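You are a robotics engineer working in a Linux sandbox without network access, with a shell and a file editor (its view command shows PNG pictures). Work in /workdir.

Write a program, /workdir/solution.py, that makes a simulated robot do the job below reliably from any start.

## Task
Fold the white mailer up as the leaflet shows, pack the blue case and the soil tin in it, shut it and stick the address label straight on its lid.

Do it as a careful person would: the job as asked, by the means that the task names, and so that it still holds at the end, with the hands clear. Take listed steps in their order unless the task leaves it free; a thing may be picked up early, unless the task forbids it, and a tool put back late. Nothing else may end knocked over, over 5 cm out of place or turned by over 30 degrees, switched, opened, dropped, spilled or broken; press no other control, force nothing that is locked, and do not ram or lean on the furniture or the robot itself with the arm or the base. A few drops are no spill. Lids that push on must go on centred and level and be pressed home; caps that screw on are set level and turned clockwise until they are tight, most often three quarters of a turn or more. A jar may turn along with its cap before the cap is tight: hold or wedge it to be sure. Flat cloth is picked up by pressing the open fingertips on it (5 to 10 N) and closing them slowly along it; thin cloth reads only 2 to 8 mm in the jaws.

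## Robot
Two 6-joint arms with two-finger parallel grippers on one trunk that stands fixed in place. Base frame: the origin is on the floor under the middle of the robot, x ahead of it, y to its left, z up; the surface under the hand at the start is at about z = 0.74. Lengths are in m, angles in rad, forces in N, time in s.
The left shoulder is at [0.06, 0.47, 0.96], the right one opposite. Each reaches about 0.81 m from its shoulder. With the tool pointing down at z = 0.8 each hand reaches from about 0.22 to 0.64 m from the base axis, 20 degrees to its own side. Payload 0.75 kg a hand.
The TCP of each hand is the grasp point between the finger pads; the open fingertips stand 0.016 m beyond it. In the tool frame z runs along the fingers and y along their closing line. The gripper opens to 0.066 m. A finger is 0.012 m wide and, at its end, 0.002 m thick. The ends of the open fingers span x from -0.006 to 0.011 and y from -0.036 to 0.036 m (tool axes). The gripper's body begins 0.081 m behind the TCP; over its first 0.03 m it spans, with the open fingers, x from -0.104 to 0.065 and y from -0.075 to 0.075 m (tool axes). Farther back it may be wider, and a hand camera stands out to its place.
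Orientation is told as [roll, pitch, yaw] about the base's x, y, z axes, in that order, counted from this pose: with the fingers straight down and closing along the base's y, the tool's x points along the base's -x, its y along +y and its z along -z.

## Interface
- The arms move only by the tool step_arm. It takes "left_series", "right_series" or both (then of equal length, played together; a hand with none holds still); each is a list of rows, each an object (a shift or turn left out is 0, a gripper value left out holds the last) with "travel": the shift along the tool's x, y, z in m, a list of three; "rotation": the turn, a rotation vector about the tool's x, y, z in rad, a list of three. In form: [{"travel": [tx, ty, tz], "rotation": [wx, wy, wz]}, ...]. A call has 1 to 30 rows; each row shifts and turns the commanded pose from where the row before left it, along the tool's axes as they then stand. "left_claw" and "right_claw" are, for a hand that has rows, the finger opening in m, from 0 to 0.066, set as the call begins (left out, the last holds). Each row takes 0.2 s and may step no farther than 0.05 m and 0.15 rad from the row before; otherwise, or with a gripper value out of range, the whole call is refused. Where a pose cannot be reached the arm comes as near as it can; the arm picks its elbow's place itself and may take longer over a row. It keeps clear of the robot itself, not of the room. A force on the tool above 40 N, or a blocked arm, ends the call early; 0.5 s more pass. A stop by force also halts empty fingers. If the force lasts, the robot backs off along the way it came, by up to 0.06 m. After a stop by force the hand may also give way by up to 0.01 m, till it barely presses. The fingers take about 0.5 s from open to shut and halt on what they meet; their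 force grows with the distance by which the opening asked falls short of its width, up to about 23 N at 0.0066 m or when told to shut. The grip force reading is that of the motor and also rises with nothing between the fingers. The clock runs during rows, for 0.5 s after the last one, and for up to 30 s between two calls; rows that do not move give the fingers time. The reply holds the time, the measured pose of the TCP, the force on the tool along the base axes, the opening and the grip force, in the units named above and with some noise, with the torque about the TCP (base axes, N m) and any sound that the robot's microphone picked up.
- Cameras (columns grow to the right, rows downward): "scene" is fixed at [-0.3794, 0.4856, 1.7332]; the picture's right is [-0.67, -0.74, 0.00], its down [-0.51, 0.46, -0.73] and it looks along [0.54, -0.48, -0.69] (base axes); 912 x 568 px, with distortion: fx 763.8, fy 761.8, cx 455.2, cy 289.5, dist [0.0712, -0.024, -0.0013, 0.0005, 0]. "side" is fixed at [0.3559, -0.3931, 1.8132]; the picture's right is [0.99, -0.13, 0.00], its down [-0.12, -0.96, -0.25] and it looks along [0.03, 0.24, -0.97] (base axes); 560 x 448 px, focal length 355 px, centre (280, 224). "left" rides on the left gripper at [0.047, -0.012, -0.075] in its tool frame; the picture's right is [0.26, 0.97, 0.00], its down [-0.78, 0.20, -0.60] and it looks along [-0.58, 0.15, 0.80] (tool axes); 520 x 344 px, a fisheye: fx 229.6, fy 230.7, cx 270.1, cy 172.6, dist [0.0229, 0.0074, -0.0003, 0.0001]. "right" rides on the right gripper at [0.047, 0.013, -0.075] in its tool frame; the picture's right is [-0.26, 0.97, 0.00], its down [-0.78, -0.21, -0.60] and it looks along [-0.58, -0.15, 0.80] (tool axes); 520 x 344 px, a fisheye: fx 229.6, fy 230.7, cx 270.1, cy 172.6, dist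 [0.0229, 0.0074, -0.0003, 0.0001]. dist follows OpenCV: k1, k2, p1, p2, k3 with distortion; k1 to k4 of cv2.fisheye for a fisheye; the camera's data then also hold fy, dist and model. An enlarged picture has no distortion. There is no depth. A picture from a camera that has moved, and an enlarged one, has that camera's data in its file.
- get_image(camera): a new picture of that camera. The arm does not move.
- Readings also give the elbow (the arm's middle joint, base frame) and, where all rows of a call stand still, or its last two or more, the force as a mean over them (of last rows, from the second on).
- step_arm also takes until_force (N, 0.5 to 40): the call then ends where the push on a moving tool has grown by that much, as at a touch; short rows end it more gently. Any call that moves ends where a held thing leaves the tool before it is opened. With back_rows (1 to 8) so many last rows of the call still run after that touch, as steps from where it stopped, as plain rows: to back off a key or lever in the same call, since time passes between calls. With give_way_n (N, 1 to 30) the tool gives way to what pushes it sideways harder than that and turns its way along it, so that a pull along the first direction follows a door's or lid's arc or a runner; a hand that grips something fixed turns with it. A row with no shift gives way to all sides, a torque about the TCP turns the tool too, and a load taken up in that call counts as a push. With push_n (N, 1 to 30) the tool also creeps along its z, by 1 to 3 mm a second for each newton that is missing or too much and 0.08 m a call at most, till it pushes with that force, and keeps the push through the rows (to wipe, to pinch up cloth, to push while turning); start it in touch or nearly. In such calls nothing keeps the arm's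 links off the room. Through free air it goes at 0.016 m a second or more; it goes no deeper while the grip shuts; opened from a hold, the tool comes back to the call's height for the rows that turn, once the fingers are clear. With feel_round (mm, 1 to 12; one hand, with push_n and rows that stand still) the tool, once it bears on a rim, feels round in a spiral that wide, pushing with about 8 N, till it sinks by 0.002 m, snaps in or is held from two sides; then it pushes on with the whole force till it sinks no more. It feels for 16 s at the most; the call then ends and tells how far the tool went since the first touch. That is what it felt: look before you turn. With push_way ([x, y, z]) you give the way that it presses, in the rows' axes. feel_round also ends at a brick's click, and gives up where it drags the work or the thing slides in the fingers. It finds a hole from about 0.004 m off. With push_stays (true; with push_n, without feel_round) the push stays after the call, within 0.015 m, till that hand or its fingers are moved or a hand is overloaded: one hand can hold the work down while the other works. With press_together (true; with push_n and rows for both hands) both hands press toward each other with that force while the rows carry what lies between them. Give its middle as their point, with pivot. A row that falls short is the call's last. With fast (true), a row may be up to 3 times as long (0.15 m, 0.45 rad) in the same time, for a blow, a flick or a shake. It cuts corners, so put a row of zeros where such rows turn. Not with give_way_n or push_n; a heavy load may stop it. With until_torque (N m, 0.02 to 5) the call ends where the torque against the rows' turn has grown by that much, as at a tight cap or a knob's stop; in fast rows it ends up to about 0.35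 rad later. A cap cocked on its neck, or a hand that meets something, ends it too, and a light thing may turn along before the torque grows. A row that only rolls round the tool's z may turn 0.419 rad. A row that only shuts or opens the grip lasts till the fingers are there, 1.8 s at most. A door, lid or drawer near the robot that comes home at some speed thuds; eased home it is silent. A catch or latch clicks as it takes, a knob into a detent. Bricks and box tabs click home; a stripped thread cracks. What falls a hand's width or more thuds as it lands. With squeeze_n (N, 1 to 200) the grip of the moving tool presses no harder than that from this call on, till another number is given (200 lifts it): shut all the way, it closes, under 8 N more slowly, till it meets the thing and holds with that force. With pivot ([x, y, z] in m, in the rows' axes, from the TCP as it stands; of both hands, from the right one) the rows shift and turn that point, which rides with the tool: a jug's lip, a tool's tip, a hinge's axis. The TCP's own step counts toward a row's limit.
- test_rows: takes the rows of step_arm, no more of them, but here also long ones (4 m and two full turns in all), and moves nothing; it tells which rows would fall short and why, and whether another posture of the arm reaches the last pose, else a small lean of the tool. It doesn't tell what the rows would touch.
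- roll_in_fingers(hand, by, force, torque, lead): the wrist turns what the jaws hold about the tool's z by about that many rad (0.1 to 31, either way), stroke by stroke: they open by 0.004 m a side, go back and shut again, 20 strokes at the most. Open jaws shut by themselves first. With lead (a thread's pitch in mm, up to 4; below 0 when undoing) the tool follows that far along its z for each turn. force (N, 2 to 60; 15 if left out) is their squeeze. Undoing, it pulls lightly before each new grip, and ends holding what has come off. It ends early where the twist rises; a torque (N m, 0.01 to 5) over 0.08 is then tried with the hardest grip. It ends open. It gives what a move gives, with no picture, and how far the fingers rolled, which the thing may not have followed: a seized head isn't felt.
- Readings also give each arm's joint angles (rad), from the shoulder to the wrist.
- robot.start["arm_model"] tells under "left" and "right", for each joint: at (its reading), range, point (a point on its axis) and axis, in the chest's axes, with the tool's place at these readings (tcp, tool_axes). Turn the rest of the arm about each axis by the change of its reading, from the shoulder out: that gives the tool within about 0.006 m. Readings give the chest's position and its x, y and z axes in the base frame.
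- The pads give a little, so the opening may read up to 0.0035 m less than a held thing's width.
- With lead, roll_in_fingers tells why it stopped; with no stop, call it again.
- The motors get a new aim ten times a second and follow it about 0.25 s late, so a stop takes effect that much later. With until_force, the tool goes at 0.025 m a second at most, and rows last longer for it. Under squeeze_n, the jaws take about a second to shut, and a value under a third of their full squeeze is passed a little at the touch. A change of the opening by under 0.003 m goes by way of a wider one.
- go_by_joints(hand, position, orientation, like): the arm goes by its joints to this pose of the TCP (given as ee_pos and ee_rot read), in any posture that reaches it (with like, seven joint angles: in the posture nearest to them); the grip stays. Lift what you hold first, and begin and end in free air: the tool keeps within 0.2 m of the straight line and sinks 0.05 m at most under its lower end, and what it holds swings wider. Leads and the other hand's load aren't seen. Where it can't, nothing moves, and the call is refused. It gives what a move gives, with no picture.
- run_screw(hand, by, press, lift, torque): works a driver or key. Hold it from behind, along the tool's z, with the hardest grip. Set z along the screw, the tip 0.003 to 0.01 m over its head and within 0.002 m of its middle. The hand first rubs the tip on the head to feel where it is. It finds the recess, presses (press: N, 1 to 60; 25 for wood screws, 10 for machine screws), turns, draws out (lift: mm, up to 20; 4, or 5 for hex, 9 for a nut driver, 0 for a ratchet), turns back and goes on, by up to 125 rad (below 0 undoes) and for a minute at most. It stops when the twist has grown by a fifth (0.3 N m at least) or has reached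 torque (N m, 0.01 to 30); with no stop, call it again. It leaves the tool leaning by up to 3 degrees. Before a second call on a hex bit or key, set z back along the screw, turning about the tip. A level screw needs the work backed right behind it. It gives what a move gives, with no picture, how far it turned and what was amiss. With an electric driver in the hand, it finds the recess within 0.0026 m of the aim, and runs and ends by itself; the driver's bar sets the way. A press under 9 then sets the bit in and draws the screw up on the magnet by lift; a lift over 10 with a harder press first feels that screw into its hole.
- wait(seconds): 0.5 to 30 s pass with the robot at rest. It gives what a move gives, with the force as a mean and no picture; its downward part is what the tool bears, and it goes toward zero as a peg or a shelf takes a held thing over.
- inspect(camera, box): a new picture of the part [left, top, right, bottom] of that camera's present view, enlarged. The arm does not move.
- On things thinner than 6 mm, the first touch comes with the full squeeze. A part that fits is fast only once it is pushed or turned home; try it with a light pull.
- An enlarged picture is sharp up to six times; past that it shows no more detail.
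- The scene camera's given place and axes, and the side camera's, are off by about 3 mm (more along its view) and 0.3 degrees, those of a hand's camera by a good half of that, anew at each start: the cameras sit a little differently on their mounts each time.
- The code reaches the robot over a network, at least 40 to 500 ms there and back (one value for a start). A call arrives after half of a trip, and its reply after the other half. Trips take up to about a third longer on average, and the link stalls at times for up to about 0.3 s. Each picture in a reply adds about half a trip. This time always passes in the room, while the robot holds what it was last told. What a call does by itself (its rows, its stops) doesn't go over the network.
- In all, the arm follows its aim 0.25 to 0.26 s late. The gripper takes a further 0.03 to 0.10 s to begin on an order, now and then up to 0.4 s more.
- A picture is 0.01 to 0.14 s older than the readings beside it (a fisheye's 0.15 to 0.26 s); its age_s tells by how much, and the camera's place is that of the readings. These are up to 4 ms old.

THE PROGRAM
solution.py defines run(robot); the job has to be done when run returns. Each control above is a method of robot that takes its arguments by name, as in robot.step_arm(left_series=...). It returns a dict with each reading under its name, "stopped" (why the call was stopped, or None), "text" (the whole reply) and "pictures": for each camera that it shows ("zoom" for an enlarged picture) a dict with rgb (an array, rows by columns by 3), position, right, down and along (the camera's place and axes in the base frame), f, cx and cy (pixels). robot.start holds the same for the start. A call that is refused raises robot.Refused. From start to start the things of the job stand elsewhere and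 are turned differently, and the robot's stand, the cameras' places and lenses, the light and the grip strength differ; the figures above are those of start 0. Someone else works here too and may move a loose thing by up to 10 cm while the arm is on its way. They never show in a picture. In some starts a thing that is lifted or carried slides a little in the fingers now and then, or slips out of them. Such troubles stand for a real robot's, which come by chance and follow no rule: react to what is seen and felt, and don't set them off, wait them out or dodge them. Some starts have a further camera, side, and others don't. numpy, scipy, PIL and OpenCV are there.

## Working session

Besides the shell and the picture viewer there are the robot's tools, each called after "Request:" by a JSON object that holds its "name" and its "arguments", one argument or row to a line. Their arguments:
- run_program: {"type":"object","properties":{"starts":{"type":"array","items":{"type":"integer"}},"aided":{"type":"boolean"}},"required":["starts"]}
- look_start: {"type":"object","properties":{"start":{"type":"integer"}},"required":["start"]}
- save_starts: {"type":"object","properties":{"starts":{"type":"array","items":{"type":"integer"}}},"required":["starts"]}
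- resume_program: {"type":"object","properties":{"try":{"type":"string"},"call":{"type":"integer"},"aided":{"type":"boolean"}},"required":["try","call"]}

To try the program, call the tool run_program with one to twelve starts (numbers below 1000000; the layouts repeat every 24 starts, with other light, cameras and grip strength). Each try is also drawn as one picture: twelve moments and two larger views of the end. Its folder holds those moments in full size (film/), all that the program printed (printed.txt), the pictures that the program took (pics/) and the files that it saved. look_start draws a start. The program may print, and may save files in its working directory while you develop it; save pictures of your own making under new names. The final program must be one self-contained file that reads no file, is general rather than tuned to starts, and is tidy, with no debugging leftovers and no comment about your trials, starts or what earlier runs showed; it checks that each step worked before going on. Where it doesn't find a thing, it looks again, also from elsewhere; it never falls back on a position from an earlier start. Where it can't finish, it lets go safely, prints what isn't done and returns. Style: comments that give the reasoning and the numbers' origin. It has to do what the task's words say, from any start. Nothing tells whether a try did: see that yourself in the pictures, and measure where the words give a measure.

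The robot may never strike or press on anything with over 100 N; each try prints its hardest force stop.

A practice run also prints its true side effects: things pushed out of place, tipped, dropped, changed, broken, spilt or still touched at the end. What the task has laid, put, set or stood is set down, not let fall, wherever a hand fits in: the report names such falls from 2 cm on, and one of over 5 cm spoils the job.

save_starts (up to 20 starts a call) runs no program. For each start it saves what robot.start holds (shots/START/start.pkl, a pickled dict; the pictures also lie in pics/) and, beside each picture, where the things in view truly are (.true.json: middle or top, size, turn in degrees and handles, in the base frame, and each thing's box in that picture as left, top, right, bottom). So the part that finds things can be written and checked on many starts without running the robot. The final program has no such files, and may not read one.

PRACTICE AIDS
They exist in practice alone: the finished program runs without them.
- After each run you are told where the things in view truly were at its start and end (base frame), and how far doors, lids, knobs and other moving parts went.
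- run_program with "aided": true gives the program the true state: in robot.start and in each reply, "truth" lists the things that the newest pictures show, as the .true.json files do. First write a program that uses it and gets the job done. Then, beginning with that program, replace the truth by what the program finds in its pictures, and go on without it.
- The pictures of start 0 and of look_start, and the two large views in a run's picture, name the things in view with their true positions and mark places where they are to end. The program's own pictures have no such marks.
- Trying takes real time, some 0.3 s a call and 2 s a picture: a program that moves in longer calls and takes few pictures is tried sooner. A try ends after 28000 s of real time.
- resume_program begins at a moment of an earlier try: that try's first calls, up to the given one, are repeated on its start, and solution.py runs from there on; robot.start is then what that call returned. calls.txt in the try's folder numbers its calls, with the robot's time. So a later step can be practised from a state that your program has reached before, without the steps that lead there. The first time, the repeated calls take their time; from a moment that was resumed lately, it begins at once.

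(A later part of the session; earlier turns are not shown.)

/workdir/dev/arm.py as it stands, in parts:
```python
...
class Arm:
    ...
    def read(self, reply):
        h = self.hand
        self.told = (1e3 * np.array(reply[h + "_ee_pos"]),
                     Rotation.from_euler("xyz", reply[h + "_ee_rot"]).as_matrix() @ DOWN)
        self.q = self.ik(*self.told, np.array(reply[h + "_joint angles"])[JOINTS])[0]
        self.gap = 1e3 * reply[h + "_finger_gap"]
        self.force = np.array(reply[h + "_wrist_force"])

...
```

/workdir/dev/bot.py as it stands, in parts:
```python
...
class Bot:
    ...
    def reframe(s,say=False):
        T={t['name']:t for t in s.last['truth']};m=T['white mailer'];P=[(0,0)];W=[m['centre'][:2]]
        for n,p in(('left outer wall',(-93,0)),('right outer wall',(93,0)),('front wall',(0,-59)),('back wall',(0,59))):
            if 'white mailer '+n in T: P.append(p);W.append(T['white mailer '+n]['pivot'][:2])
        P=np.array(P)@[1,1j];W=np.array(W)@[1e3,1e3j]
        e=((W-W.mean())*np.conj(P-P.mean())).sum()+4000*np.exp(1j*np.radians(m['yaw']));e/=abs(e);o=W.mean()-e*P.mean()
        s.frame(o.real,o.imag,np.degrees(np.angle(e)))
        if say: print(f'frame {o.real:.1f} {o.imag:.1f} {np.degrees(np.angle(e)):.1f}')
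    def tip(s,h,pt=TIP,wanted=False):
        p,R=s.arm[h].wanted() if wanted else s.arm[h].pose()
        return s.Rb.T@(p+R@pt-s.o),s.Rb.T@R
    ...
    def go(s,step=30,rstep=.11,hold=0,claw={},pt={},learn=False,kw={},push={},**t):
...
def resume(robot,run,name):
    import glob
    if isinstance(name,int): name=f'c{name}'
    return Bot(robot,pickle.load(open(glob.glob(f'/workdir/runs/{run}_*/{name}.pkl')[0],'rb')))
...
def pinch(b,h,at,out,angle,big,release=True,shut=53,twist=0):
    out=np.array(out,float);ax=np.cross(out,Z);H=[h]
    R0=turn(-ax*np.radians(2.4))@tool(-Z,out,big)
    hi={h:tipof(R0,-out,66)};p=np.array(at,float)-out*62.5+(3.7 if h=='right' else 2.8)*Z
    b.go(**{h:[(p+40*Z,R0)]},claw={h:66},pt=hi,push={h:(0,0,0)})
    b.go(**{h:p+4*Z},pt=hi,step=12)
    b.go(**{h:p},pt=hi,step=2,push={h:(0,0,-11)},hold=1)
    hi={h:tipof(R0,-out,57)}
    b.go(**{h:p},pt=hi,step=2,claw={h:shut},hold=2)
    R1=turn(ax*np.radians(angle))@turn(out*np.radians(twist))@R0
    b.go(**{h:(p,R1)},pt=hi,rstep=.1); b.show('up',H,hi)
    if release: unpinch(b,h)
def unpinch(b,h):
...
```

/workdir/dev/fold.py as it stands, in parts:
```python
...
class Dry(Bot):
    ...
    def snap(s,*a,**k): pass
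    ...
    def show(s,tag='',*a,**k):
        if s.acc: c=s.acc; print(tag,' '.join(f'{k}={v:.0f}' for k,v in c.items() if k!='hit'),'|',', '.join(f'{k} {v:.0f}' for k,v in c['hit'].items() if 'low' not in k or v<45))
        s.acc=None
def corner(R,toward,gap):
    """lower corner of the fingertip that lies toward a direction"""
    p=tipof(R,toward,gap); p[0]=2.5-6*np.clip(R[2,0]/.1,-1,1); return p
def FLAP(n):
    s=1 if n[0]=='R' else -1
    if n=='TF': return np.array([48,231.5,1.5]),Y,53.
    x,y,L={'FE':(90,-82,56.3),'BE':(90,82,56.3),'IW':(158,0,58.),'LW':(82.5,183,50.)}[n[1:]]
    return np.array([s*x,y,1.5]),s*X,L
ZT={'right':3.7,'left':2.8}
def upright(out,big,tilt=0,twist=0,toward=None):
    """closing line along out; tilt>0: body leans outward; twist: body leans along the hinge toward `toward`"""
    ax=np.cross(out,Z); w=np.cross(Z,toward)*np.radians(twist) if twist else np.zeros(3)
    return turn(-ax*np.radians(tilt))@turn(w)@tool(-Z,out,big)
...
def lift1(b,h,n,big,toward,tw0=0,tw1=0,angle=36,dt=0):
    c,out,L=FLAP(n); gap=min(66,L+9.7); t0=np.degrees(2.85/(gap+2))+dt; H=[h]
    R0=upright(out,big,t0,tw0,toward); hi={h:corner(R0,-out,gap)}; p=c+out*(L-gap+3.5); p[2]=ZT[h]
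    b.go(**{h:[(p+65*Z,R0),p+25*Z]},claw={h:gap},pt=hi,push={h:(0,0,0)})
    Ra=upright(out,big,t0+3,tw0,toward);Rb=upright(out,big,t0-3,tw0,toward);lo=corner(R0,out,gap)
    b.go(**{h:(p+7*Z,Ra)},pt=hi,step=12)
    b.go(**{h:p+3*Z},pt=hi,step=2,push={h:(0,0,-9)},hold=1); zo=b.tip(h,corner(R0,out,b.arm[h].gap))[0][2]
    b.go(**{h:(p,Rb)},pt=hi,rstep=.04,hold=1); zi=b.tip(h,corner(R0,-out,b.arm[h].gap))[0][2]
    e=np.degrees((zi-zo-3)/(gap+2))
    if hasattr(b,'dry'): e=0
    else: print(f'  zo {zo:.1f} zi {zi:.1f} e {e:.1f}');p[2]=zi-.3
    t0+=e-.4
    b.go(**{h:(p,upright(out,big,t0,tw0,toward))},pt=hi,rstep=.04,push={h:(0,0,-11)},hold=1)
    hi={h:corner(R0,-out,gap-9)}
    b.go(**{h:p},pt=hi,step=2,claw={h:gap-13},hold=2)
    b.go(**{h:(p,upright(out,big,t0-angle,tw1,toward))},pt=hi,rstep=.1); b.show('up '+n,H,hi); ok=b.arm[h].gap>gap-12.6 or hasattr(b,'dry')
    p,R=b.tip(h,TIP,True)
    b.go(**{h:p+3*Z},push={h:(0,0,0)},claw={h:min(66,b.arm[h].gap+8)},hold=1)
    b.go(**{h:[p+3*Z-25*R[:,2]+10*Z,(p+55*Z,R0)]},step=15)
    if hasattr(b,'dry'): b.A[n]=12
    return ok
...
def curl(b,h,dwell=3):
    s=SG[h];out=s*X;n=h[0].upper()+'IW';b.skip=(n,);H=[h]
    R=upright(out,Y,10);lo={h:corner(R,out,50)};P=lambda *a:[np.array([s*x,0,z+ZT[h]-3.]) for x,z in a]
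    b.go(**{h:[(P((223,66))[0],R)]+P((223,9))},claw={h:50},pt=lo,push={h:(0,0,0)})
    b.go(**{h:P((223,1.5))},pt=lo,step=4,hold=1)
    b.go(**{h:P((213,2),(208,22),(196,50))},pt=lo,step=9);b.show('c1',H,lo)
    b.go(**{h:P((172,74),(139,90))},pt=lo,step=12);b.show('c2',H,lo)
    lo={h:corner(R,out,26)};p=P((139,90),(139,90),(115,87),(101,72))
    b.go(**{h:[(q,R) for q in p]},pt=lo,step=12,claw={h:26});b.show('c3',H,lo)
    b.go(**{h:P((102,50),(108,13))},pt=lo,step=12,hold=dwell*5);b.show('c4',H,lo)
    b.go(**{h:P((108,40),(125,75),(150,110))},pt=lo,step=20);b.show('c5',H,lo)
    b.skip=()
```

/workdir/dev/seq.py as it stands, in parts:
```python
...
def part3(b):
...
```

```bash
cd /workdir; grep -A1 " zo " runs/036_start14/printed.txt | grep -v "^--" | paste - - | cut -c1-150 | head -9; sed -n '170,184p' runs/036_start14/calls.txt | tr '\n' ';'
```

```text
  zo 1.1 zi 3.8 e -0.2	15 t28.1 up TF | r [51 228  2] e[3 2 -1] F[-1 3 14] g48.1 || box[-1 0 2]-105 TF=3
  zo 1.2 zi 3.6 e -0.5	24 t41.2 up TF | r [51 227  2] e[3 2 -1] F[-4 4 9] g48.4 || box[-1 0 2]-106 TF=12
  zo 1.1 zi 3.7 e -0.3	33 t54.5 up TF | r [52 229  3] e[4 4 -1] F[-4 5 10] g50.7 || box[-1 2 2]-107 TF=48 LLW=1
  zo 0.9 zi 3.5 e -0.3	42 t71.0 up RLW | r [78 185  3] e[2 2 0] F[6 0 19] g48.6 || box[0 1 2]-107 RLW=32 TF=20
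  zo 1.0 zi 3.8 e -0.2	51 t85.1 up RBE | r [85 84 4] e[1 2 1] F[5 0 20] g54.6 || box[0 0 2]-106 RBE=37 RLW=10
  zo -0.7 zi 2.2 e -0.1	93 t177.6 up LLW | l [-76 182  2] e[1 -1 0] F[-5 -2 19] g48.4 || box[2 1 2]-81 LLW=33 TF=89 RLW=93 RBE=80
  zo -0.3 zi 2.6 e -0.1	102 t191.8 up LBE | l [-85 82  3] e[-1 0 1] F[-8 -2 19] g54.3 || box[1 1 2]-82 LBE=39 LLW=10
  zo 1.1 zi 3.8 e -0.2	139 t264.9 up RFE | r [86 -80  2] e[2 2 -1] F[4 0 15] g50.7 || box[-1 2 2]-90 RWT=1 RBE=80 LBE=80
  zo 1.1 zi 4.0 e -0.1	148 t278.7 up RFE | r [85 -81  3] e[1 1 -1] F[7 -1 15] g51.2 || box[-1 1 2]-91 RWT=1 RBE=80 LBE=80
170 315.6 s step_arm;171 317.0 s step_arm;172 319.1 s step_arm;173 320.3 s step_arm;174 324.2 s step_arm;175 326.6 s step_arm;176 329.1 s step_arm;177 330.6 s step_arm;178 331.6 s step_arm;179 333.1 s step_arm;180 334.5 s step_arm;181 336.1 s step_arm;182 337.4 s step_arm;183 339.9 s step_arm;184 341.9 s step_arm;
```

View /workdir/snap.png

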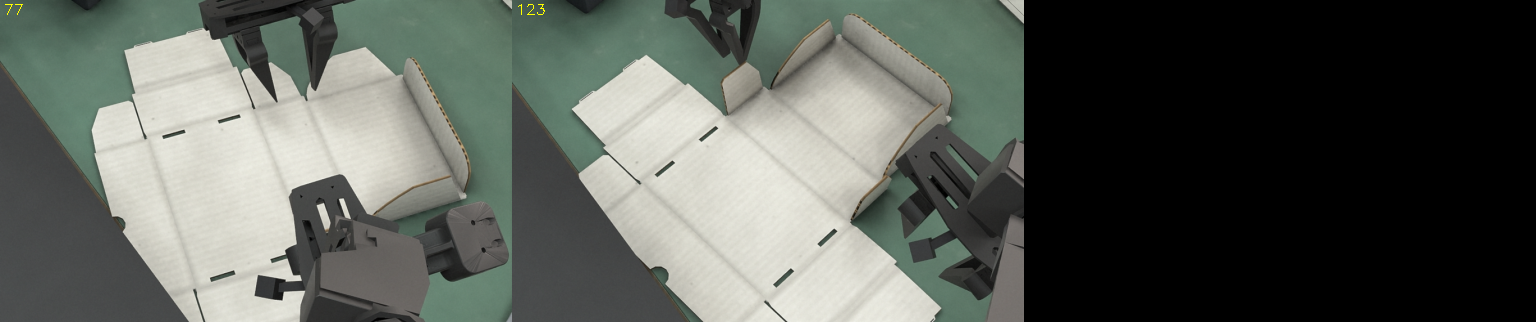

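```bash
cd /workdir; cat > solution.py <<'E'
from sys import path; path.insert(0,'/workdir/dev')
from seq import *
def run(robot):
    b=resume(robot,'036',132);h='right';c,out,L=FLAP('RFE');gap=66
    for sq,off,dt in((0,0,0),(6,0,0),(6,3,0),(6,-2,0),(6,0,-1),(6,0,-1.8),(6,0,1),(9,0,0),(4,0,0),(0,2,0)):
        b.reframe();t0=2.2+dt
        R0=upright(out,Y,t0); hi={h:corner(R0,-out,gap)}; p=c+out*(L-gap+3.5+off); p[2]=ZT[h]
        b.go(**{h:[(p+12*Z,R0),p+4*Z]},claw={h:gap},pt=hi,push={h:(0,0,0)},kw={'squeeze_n':200})
        b.go(**{h:p},pt=hi,step=2,push={h:(0,0,-11)},hold=1)
        f=lambda:' '.join(f'{v:.1f}' for s in(-1,1) for v in b.tip(h,corner(R0,s*out,b.arm[h].gap))[0][[0,2]])+f' g{b.arm[h].gap:.1f} {b.last["right_grip_force"]}N'
        o=f'{sq} {off} {dt}: '+f()
        hi={h:corner(R0,-out,gap-9)}
        b.go(**{h:p},pt=hi,step=2,claw={h:40 if sq else 53},hold=5,kw={'squeeze_n':sq or 200}); o+=' | '+f()
        b.go(**{h:(p,upright(out,Y,t0-11))},pt=hi,rstep=.1); o+=' | '+f()+f' a{ang(b,"right front ear")}'
        b.go(**{h:(p,R0)},pt=hi,rstep=.1)
        b.go(**{h:p+5*Z},pt=hi,push={h:(0,0,0)},claw={h:66},kw={'squeeze_n':200}); print(o,ang(b,"right front ear"))
E
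```

```text
(no output)
```

Request:
{"name": "resume_program", "arguments": {
  "try": "036_start14",
  "call": 132,
  "aided": true
}}

```text
start 14: the program ran to its end; ended at 334 s after 60 calls; force stops 0; side effects: none; picture: runs/037_start14/film.png
truly, at the start (base frame, m): white mailer middle [0.324, 0.005, 0.741], turned -89.0 degrees; blue case middle [0.468, -0.297, 0.757], turned 19.0 degrees; white mailer inside top [0.328, 0.005, 0.743], turned -89.0 degrees; soil tin middle [0.494, -0.37, 0.757], turned 19.0 degrees; address label middle [0.312, 0.359, 0.815], turned -76.0 degrees; white mailer left outer wall middle [0.322, 0.127, 0.741], turned to -0.0 degrees (shut 90.0, open 0.0); white mailer left back ear middle [0.409, 0.122, 0.741], turned to 0.0 degrees (shut 90.0, open 0.0); white mailer back wall middle [0.412, 0.006, 0.741], turned to -0.0 degrees (shut 90.0, open 0.0); white mailer left wall top middle [0.322, 0.16, 0.741], turned to 0.0 degrees (shut 90.0, open 0.0); white mailer left front ear middle [0.235, 0.12, 0.741], turned to -0.0 degrees (shut 90.0, open 0.0); white mailer front wall middle [0.236, 0.003, 0.741], turned to 0.0 degrees (shut 90.0, open 0.0); white mailer left inner wall middle [0.321, 0.191, 0.741], turned to 0.0 degrees (shut 90.0, open 0.0); white mailer left lid wing middle [0.498, 0.111, 0.741], turned to 0.0 degrees (shut 90.0, open 0.0); white mailer lid middle [0.498, 0.007, 0.741], turned to -0.0 degrees (shut 90.0, open 0.0); white mailer right outer wall middle [0.325, -0.118, 0.741], turned to -0.0 degrees (shut 90.0, open 0.0); white mailer right back ear middle [0.412, -0.11, 0.741], turned to 0.0 degrees (shut 90.0, open 0.0)
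truly, at the end (base frame, m): white mailer middle [0.357, -0.011, 0.742], turned -92.0 degrees; blue case middle [0.468, -0.297, 0.757], turned 19.0 degrees; white mailer inside top [0.361, -0.011, 0.743], turned -92.0 degrees; soil tin middle [0.494, -0.37, 0.757], turned 19.0 degrees; address label middle [0.312, 0.359, 0.815], turned -76.0 degrees; white mailer right front ear middle [0.265, -0.123, 0.742], turned to 1.2 degrees (shut 90.0, open 0.0); white mailer right outer wall middle [0.352, -0.133, 0.742], turned to 0.1 degrees (shut 90.0, open 0.0); white mailer right wall top middle [0.35, -0.165, 0.742], turned to 0.5 degrees (shut 90.0, open 0.0); white mailer right inner wall middle [0.349, -0.197, 0.742], turned to -0.0 degrees (shut 90.0, open 0.0); white mailer front wall middle [0.269, -0.007, 0.742], turned to 0.0 degrees (shut 90.0, open 0.0); white mailer left inner wall middle [0.365, 0.176, 0.742], turned to -0.1 degrees (shut 90.0, open 0.0); white mailer left wall top middle [0.364, 0.144, 0.742], turned to 0.4 degrees (shut 90.0, open 0.0); white mailer right back ear middle [0.44, -0.109, 0.767], turned to 79.7 degrees (shut 90.0, open 0.0); white mailer left outer wall middle [0.362, 0.112, 0.742], turned to -0.0 degrees (shut 90.0, open 0.0); white mailer left back ear middle [0.448, 0.08, 0.767], turned to 79.9 degrees (shut 90.0, open 0.0); white mailer left front ear middle [0.275, 0.109, 0.742], turned to 0.0 degrees (shut 90.0, open 0.0)
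truly, parts that move: white mailer left outer wall turns from 90 (shut) to 0 (open) degrees: -0 at the start, -0.1 to 0.2 on the way, -0 at the end; white mailer left back ear turns from 90 (shut) to 0 (open) degrees: 0 at the start, 0 to 157 on the way, 79.9 at the end; white mailer back wall turns from 90 (shut) to 0 (open) degrees: -0 at the start, -0.2 to 0.1 on the way, -0.1 at the end; white mailer left wall top turns from 90 (shut) to 0 (open) degrees: 0 at the start, 0 to 0.6 on the way, 0.4 at the end; white mailer left front ear turns from 90 (shut) to 0 (open) degrees: -0 at the start, -0 to 0.1 on the way, 0 at the end; white mailer front wall turns from 90 (shut) to 0 (open) degrees: 0 at the start, 0 to 0.1 on the way, 0 at the end; white mailer left inner wall turns from 90 (shut) to 0 (open) degrees: 0 at the start, -0.1 to 0 on the way, -0.1 at the end; white mailer left lid wing turns from 90 (shut) to 0 (open) degrees: 0 at the start, 0 to 172 on the way, 92.7 at the end
0 0 0: 84.0 3.8 151.8 1.4 g65.8 0.0N | 88.1 3.9 147.0 2.7 g56.9 10.8N | 87.0 3.9 144.9 13.5 g56.7 9.6N a12.5 0.6
6 0 0: 88.2 4.1 155.4 2.3 g65.3 0.1N | 87.7 4.0 145.6 2.5 g55.9 7.7N | 87.5 3.9 144.3 13.2 g55.6 6.8N a12.2 0.8
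6 3 0: 89.2 3.9 156.4 1.9 g65.3 0.1N | 89.0 4.0 146.4 2.2 g55.4 8.0N | 88.8 4.0 145.2 13.0 g55.1 6.8N a12.2 0.9
6 -2 0: 82.8 4.1 150.3 1.8 g65.5 0.1N | 83.1 4.0 147.0 2.4 g61.9 6.2N | 82.3 3.9 144.9 14.2 g61.4 4.7N a14.1 1.4
6 0 -1: 86.6 3.8 153.0 3.0 g64.5 0.0N | 86.5 4.1 146.2 3.4 g57.7 4.8N | 86.1 4.0 144.4 14.5 g57.2 3.1N a13.5 1.4
6 0 -1.8: 86.9 4.0 153.9 4.2 g65.0 0.0N | 86.8 3.7 146.0 4.2 g57.2 4.8N | 86.3 4.1 141.3 14.9 g54.1 0.0N a0.0 0.0
6 0 1: 87.8 4.0 155.5 1.0 g65.8 0.2N | 86.9 3.9 145.6 1.6 g56.7 7.3N | 86.8 4.0 144.6 12.4 g56.4 7.3N a11.5 0.2
9 0 0: 84.2 4.0 151.7 1.6 g65.5 0.1N | 84.7 3.9 146.5 2.5 g59.8 7.2N | 84.2 4.0 144.6 14.2 g59.3 7.4N a13.5 0.9
4 0 0: 86.1 3.8 153.4 1.9 g65.3 0.1N | 86.0 3.7 146.2 2.3 g58.2 4.6N | 85.4 4.0 144.4 13.5 g57.7 3.4N a13.1 1.4
0 2 0: 88.1 3.7 155.1 1.7 g65.0 0.1N | 89.9 3.9 148.1 2.7 g56.2 7.4N | 89.4 3.8 146.2 13.3 g55.6 7.0N a13.5 1.2
```

```bash
cd /workdir/dev; python - <<'E'
s=open('fold.py').read()
old=s[s.index("    Ra=upright(out,big,t0+3"):s.index("    p,R=b.tip(h,TIP,True)\n    b.go(**{h:p+3*Z}")]
new="""    b.go(**{h:p+4*Z},pt=hi,step=12)
    b.go(**{h:p},pt=hi,step=2,push={h:(0,0,-11)},hold=1)
    hi={h:corner(R0,-out,gap-9)};dry=hasattr(b,'dry')
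    b.go(**{h:p},pt=hi,step=2,claw={h:gap-(9 if dry else 26)},hold=4,kw={'squeeze_n':6.5}); g=b.arm[h].gap
    b.arm[h].claw=g
    b.go(**{h:(p,upright(out,big,t0-angle,tw1,toward))},pt=hi,rstep=.1); b.show(f'up {n} g{g:.1f}',H,hi); ok=b.arm[h].gap>gap-20
"""
s=s.replace(old,new).replace("claw={h:min(66,b.arm[h].gap+8)},hold=1)","claw={h:min(66,b.arm[h].gap+8)},hold=1,kw={'squeeze_n':200})").replace("gap=min(66,L+9.7); t0=np.degrees(2.85/(gap+2))","gap=min(66,L+11); t0=np.degrees(2.8/(gap+2))").replace("(L-gap+3.5)","(L-gap+3)")
old=s[s.index("    b.go(**{h:P((213,2)"):s.index("    b.go(**{h:P((102,50)")]
new="""    b.go(**{h:P((213,2),(205,18),(196,30))},pt=lo,step=9);b.show('c1',H,lo)
    b.go(**{h:[(P((180,26))[0],upright(out,Y,3)),(P((160,20))[0],upright(out,Y,-12))]},pt=lo,step=9,hold=3);b.show('c2',H,lo)
    b.go(**{h:[(P((148,52))[0],upright(out,Y,0))]},pt=lo,step=12);b.show('c2b',H,lo)
    lo={h:corner(R,out,26)};p=P((148,52),(148,52),(124,68),(112,55))
    b.go(**{h:[(q,upright(out,Y,t)) for q,t in zip(p,(0,0,5,10))]},pt=lo,step=12,claw={h:26});b.show('c3',H,lo)
"""
s=s.replace(old,new).replace("P((102,50),(108,13))","P((108,35),(110,13))")
open('fold.py','w').write(s)
E
python seq.py | grep -E "MISS|^c"; cd ..;  cat > solution.py <<'E'
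from sys import path; path.insert(0,'/workdir/dev')
from seq import *
def run(robot):
    b=resume(robot,'036',132);b.reframe()
    part3(b);b.snap(size=200)
E
```

```text
c1 hh=51 el=97 w5=20 w6=110 x=188 | 
c2 hh=69 el=90 w5=40 w6=56 x=286 | 
c2b hh=74 el=92 w5=53 w6=54 x=286 | 
c3 hh=85 el=97 w5=45 w6=48 x=286 | 
c4 hh=70 el=99 w5=40 w6=41 x=286 | 
c5 hh=71 el=99 w5=41 w6=41 x=286 | 
c1 hh=26 el=101 w5=20 w6=110 x=188 | 
c2 hh=59 el=83 w5=42 w6=57 x=286 | 
c2b hh=64 el=85 w5=56 w6=56 x=286 | 
c3 hh=75 el=91 w5=48 w6=51 x=286 | 
c4 hh=59 el=93 w5=42 w6=44 x=286 | 
c5 hh=61 el=92 w5=44 w6=45 x=286 | 
```

Request:
{"name": "resume_program", "arguments": {
  "try": "036_start14",
  "call": 132,
  "aided": true
}}

```text
start 14: the program ran to its end; ended at 314 s after 33 calls; force stops 1, the hardest at 40 N; side effects: post box is still touched; post box right inner is still touched; picture: runs/038_start14/film.png
truly, at the start (base frame, m): white mailer middle [0.324, 0.005, 0.741], turned -89.0 degrees; blue case middle [0.468, -0.297, 0.757], turned 19.0 degrees; white mailer inside top [0.328, 0.005, 0.743], turned -89.0 degrees; soil tin middle [0.494, -0.37, 0.757], turned 19.0 degrees; address label middle [0.312, 0.359, 0.815], turned -76.0 degrees; white mailer left outer wall middle [0.322, 0.127, 0.741], turned to -0.0 degrees (shut 90.0, open 0.0); white mailer left back ear middle [0.409, 0.122, 0.741], turned to 0.0 degrees (shut 90.0, open 0.0); white mailer back wall middle [0.412, 0.006, 0.741], turned to -0.0 degrees (shut 90.0, open 0.0); white mailer left wall top middle [0.322, 0.16, 0.741], turned to 0.0 degrees (shut 90.0, open 0.0); white mailer left front ear middle [0.235, 0.12, 0.741], turned to -0.0 degrees (shut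 90.0, open 0.0); white mailer front wall middle [0.236, 0.003, 0.741], turned to 0.0 degrees (shut 90.0, open 0.0); white mailer left inner wall middle [0.321, 0.191, 0.741], turned to 0.0 degrees (shut 90.0, open 0.0); white mailer left lid wing middle [0.498, 0.111, 0.741], turned to 0.0 degrees (shut 90.0, open 0.0); white mailer lid middle [0.498, 0.007, 0.741], turned to -0.0 degrees (shut 90.0, open 0.0); white mailer right outer wall middle [0.325, -0.118, 0.741], turned to -0.0 degrees (shut 90.0, open 0.0); white mailer right back ear middle [0.412, -0.11, 0.741], turned to 0.0 degrees (shut 90.0, open 0.0)
truly, at the end (base frame, m): white mailer middle [0.358, -0.001, 0.742], turned -91.0 degrees; blue case middle [0.468, -0.297, 0.757], turned 19.0 degrees; white mailer inside top [0.362, -0.001, 0.743], turned -91.0 degrees; soil tin middle [0.494, -0.37, 0.757], turned 19.0 degrees; address label middle [0.312, 0.359, 0.815], turned -76.0 degrees; white mailer right inner wall middle [0.356, -0.143, 0.801], turned to 70.2 degrees (shut 90.0, open 0.0); white mailer right wall top middle [0.356, -0.148, 0.772], turned to 6.1 degrees (shut 90.0, open 0.0); white mailer right outer wall middle [0.356, -0.12, 0.756], turned to 28.8 degrees (shut 90.0, open 0.0); white mailer left outer wall middle [0.36, 0.122, 0.742], turned to 0.0 degrees (shut 90.0, open 0.0); white mailer left back ear middle [0.446, 0.092, 0.767], turned to 79.9 degrees (shut 90.0, open 0.0); white mailer right back ear middle [0.443, -0.097, 0.767], turned to 79.8 degrees (shut 90.0, open 0.0); white mailer back wall middle [0.446, -0.002, 0.742], turned to 0.0 degrees (shut 90.0, open 0.0); white mailer front wall middle [0.27, 0.001, 0.742], turned to 0.2 degrees (shut 90.0, open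 0.0); white mailer left wall top middle [0.36, 0.154, 0.742], turned to 0.4 degrees (shut 90.0, open 0.0); white mailer right front ear middle [0.27, -0.093, 0.767], turned to 80.6 degrees (shut 90.0, open 0.0); white mailer left front ear middle [0.273, 0.117, 0.742], turned to 0.0 degrees (shut 90.0, open 0.0)
truly, parts that move: white mailer left outer wall turns from 90 (shut) to 0 (open) degrees: -0 at the start, -0 to 0.3 on the way, 0 at the end; white mailer left back ear turns from 90 (shut) to 0 (open) degrees: 0 at the start, 0 to 80.2 on the way, 79.9 at the end; white mailer back wall turns from 90 (shut) to 0 (open) degrees: -0 at the start, -0 to 0.1 on the way, 0 at the end; white mailer left wall top turns from 90 (shut) to 0 (open) degrees: 0 at the start, 0 to 0.5 on the way, 0.4 at the end; white mailer left front ear turns from 90 (shut) to 0 (open) degrees: -0 at the start, -0 to -0 on the way, 0 at the end; white mailer front wall turns from 90 (shut) to 0 (open) degrees: 0 at the start, 0 to 0.2 on the way, 0.2 at the end; white mailer left inner wall turns from 90 (shut) to 0 (open) degrees: 0 at the start, -0.1 to 0 on the way, -0.1 at the end; white mailer left lid wing turns from 90 (shut) to 0 (open) degrees: 0 at the start, 0 to 92.6 on the way, 92.6 at the end
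133 t254.6 dragged | l [-200  20 141] e[0 0 1] F[1 4 0] g23.9 | r [201 19 140] e[1 -1 0] F[-2 3 -1] g24.4 || box[0 0 2]-90 RWT=1 LBE=80 RBE=80
138 t263.2 up RFE g58.2 | r [84 -81  4] e[1 1 0] F[6 -1 19] g56.2 || box[0 1 2]-90 RFE=39 RWT=1 RBE=80 LBE=80
145 t275.0 up RIW g58.0 | r [154  0  4] e[1 0 1] F[6 -3 20] g56.7 || box[-1 1 2]-91 RIW=31 RWT=7 RFE=14 RBE=80 LBE=80
154 t295.0 fold RFE | r [48 -81 21] e[1 1 -1] F[0 0 1] g26.0 || box[0 0 2]-91 RFE=159 RIW=9 RBE=80
162 t307.6 c1 | r [202  4 30] e[6 4 -1] F[5 0 -1] g50.7 || box[1 0 1]-91 RIW=28 RWT=12 LBE=80 RBE=80
163 t309.8 c2 | r [161  3 22] e[1 3 2] F[5 -2 2] g50.2 || box[1 0 1]-91 RIW=83 RWT=12 RBE=80 LBE=80 RFE=81
164 t311.1 c2b | r [152  2 49] e[4 2 -4] F[-1 3 -2] g50.2 || box[1 0 1]-91 RIW=63 RWT=8 ROW=26 LBE=80 RBE=80 RFE=81
STOP stopped in row 8 (left hand): the force on the tool passed its limit at 40 N (the readings are from after the stop); the commanded pose is now the measured one
165 t313.8 stopped | l [-53  1  6] e[-2 2 0] F[0 1 0] g39.8 | r [120  5 57] e[0 0 0] F[2 -1 2] g26.3 || box[-8 2 1]-91 RIW=78 RWT=8 ROW=30 LBE=80 RBE=80 RFE=81
```

```bash
cd /workdir; ls runs/038_start14/film; python -c "
from PIL import Image;import glob
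f=sorted(glob.glob('runs/038_start14/film/*'));print([Image.open(x).size for x in f][-3:])"
```

```text
00_251s.png
01_251s.png
02_267s.png
03_267s.png
04_267s.png
05_284s.png
06_284s.png
07_300s.png
08_300s.png
09_300s.png
10_314s.png
11_314s.png
[(640, 400), (640, 400), (640, 400)]
```

View /workdir/runs/038_start14/film.png

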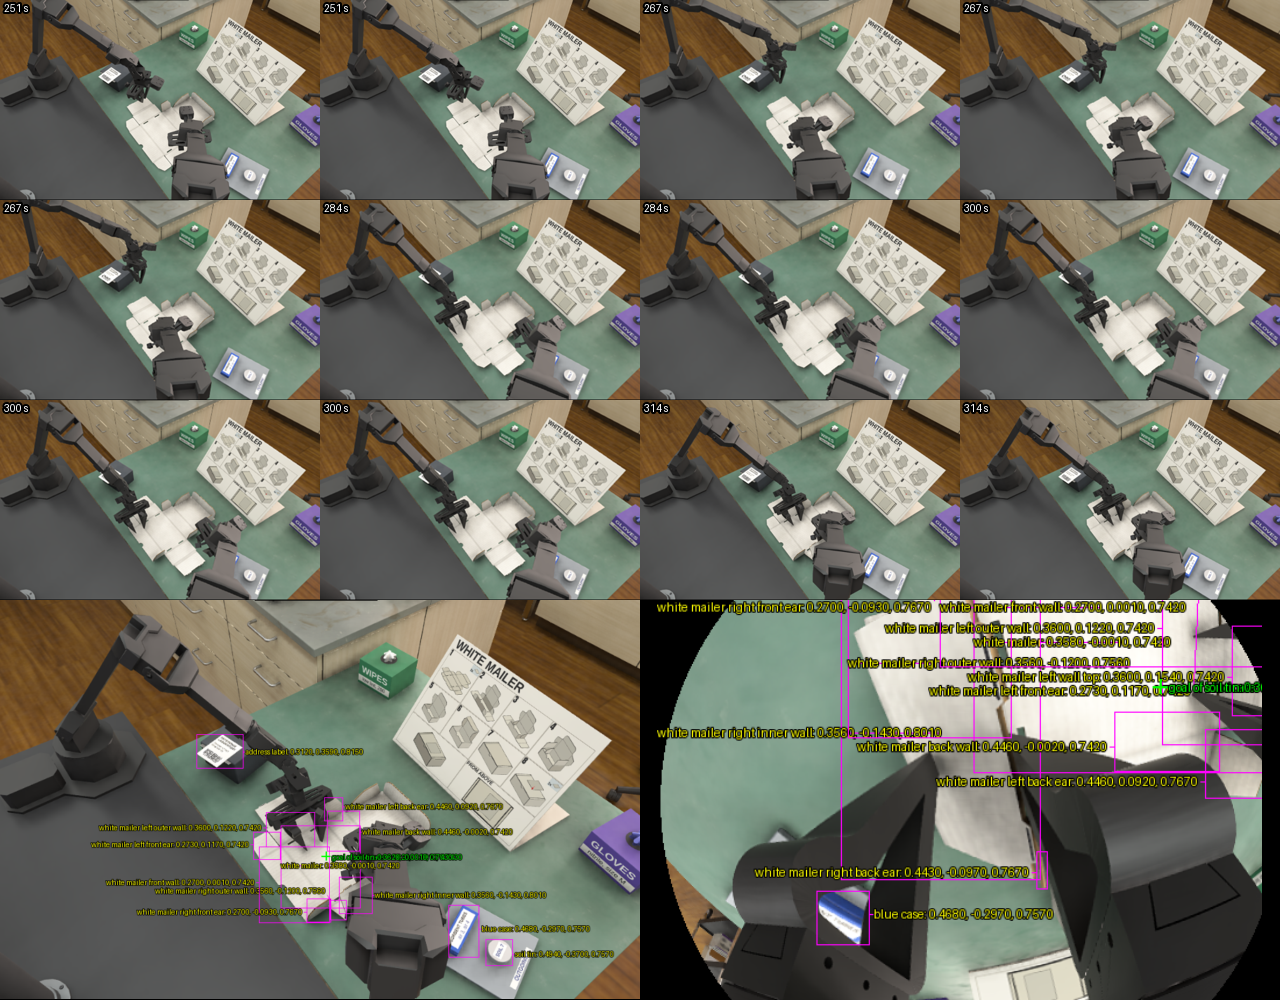

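```bash
cd /workdir; ls; ls dev runs | head -100; cat solution.py
```

```text
dev
pics
runs
shots
snap.png
solution.py
start0
dev:
__pycache__
arm.py
bot.py
fit0.py
fold.py
geo.py
kin0.py
klog.txt
lib0.py
opt.py
p.py
seq.py
util.py

runs:
003_start4
004_start0
005_start14
006_start14
007_start14
008_start14
009_start14
010_start14
011_start14
012_start14
013_start14
014_start14
015_start14
016_start14
017_start14
018_start14
019_start14
020_start14
021_start14
022_start14
023_start14
024_start14
025_start14
026_start14
027_start14
028_start14
029_start14
030_start14
031_start14
032_start14
033_start14
034_start14
035_start14
036_start14
037_start14
038_start14
from sys import path; path.insert(0,'/workdir/dev')
from seq import *
def run(robot):
    b=resume(robot,'036',132);b.reframe()
    part3(b);b.snap(size=200)
```

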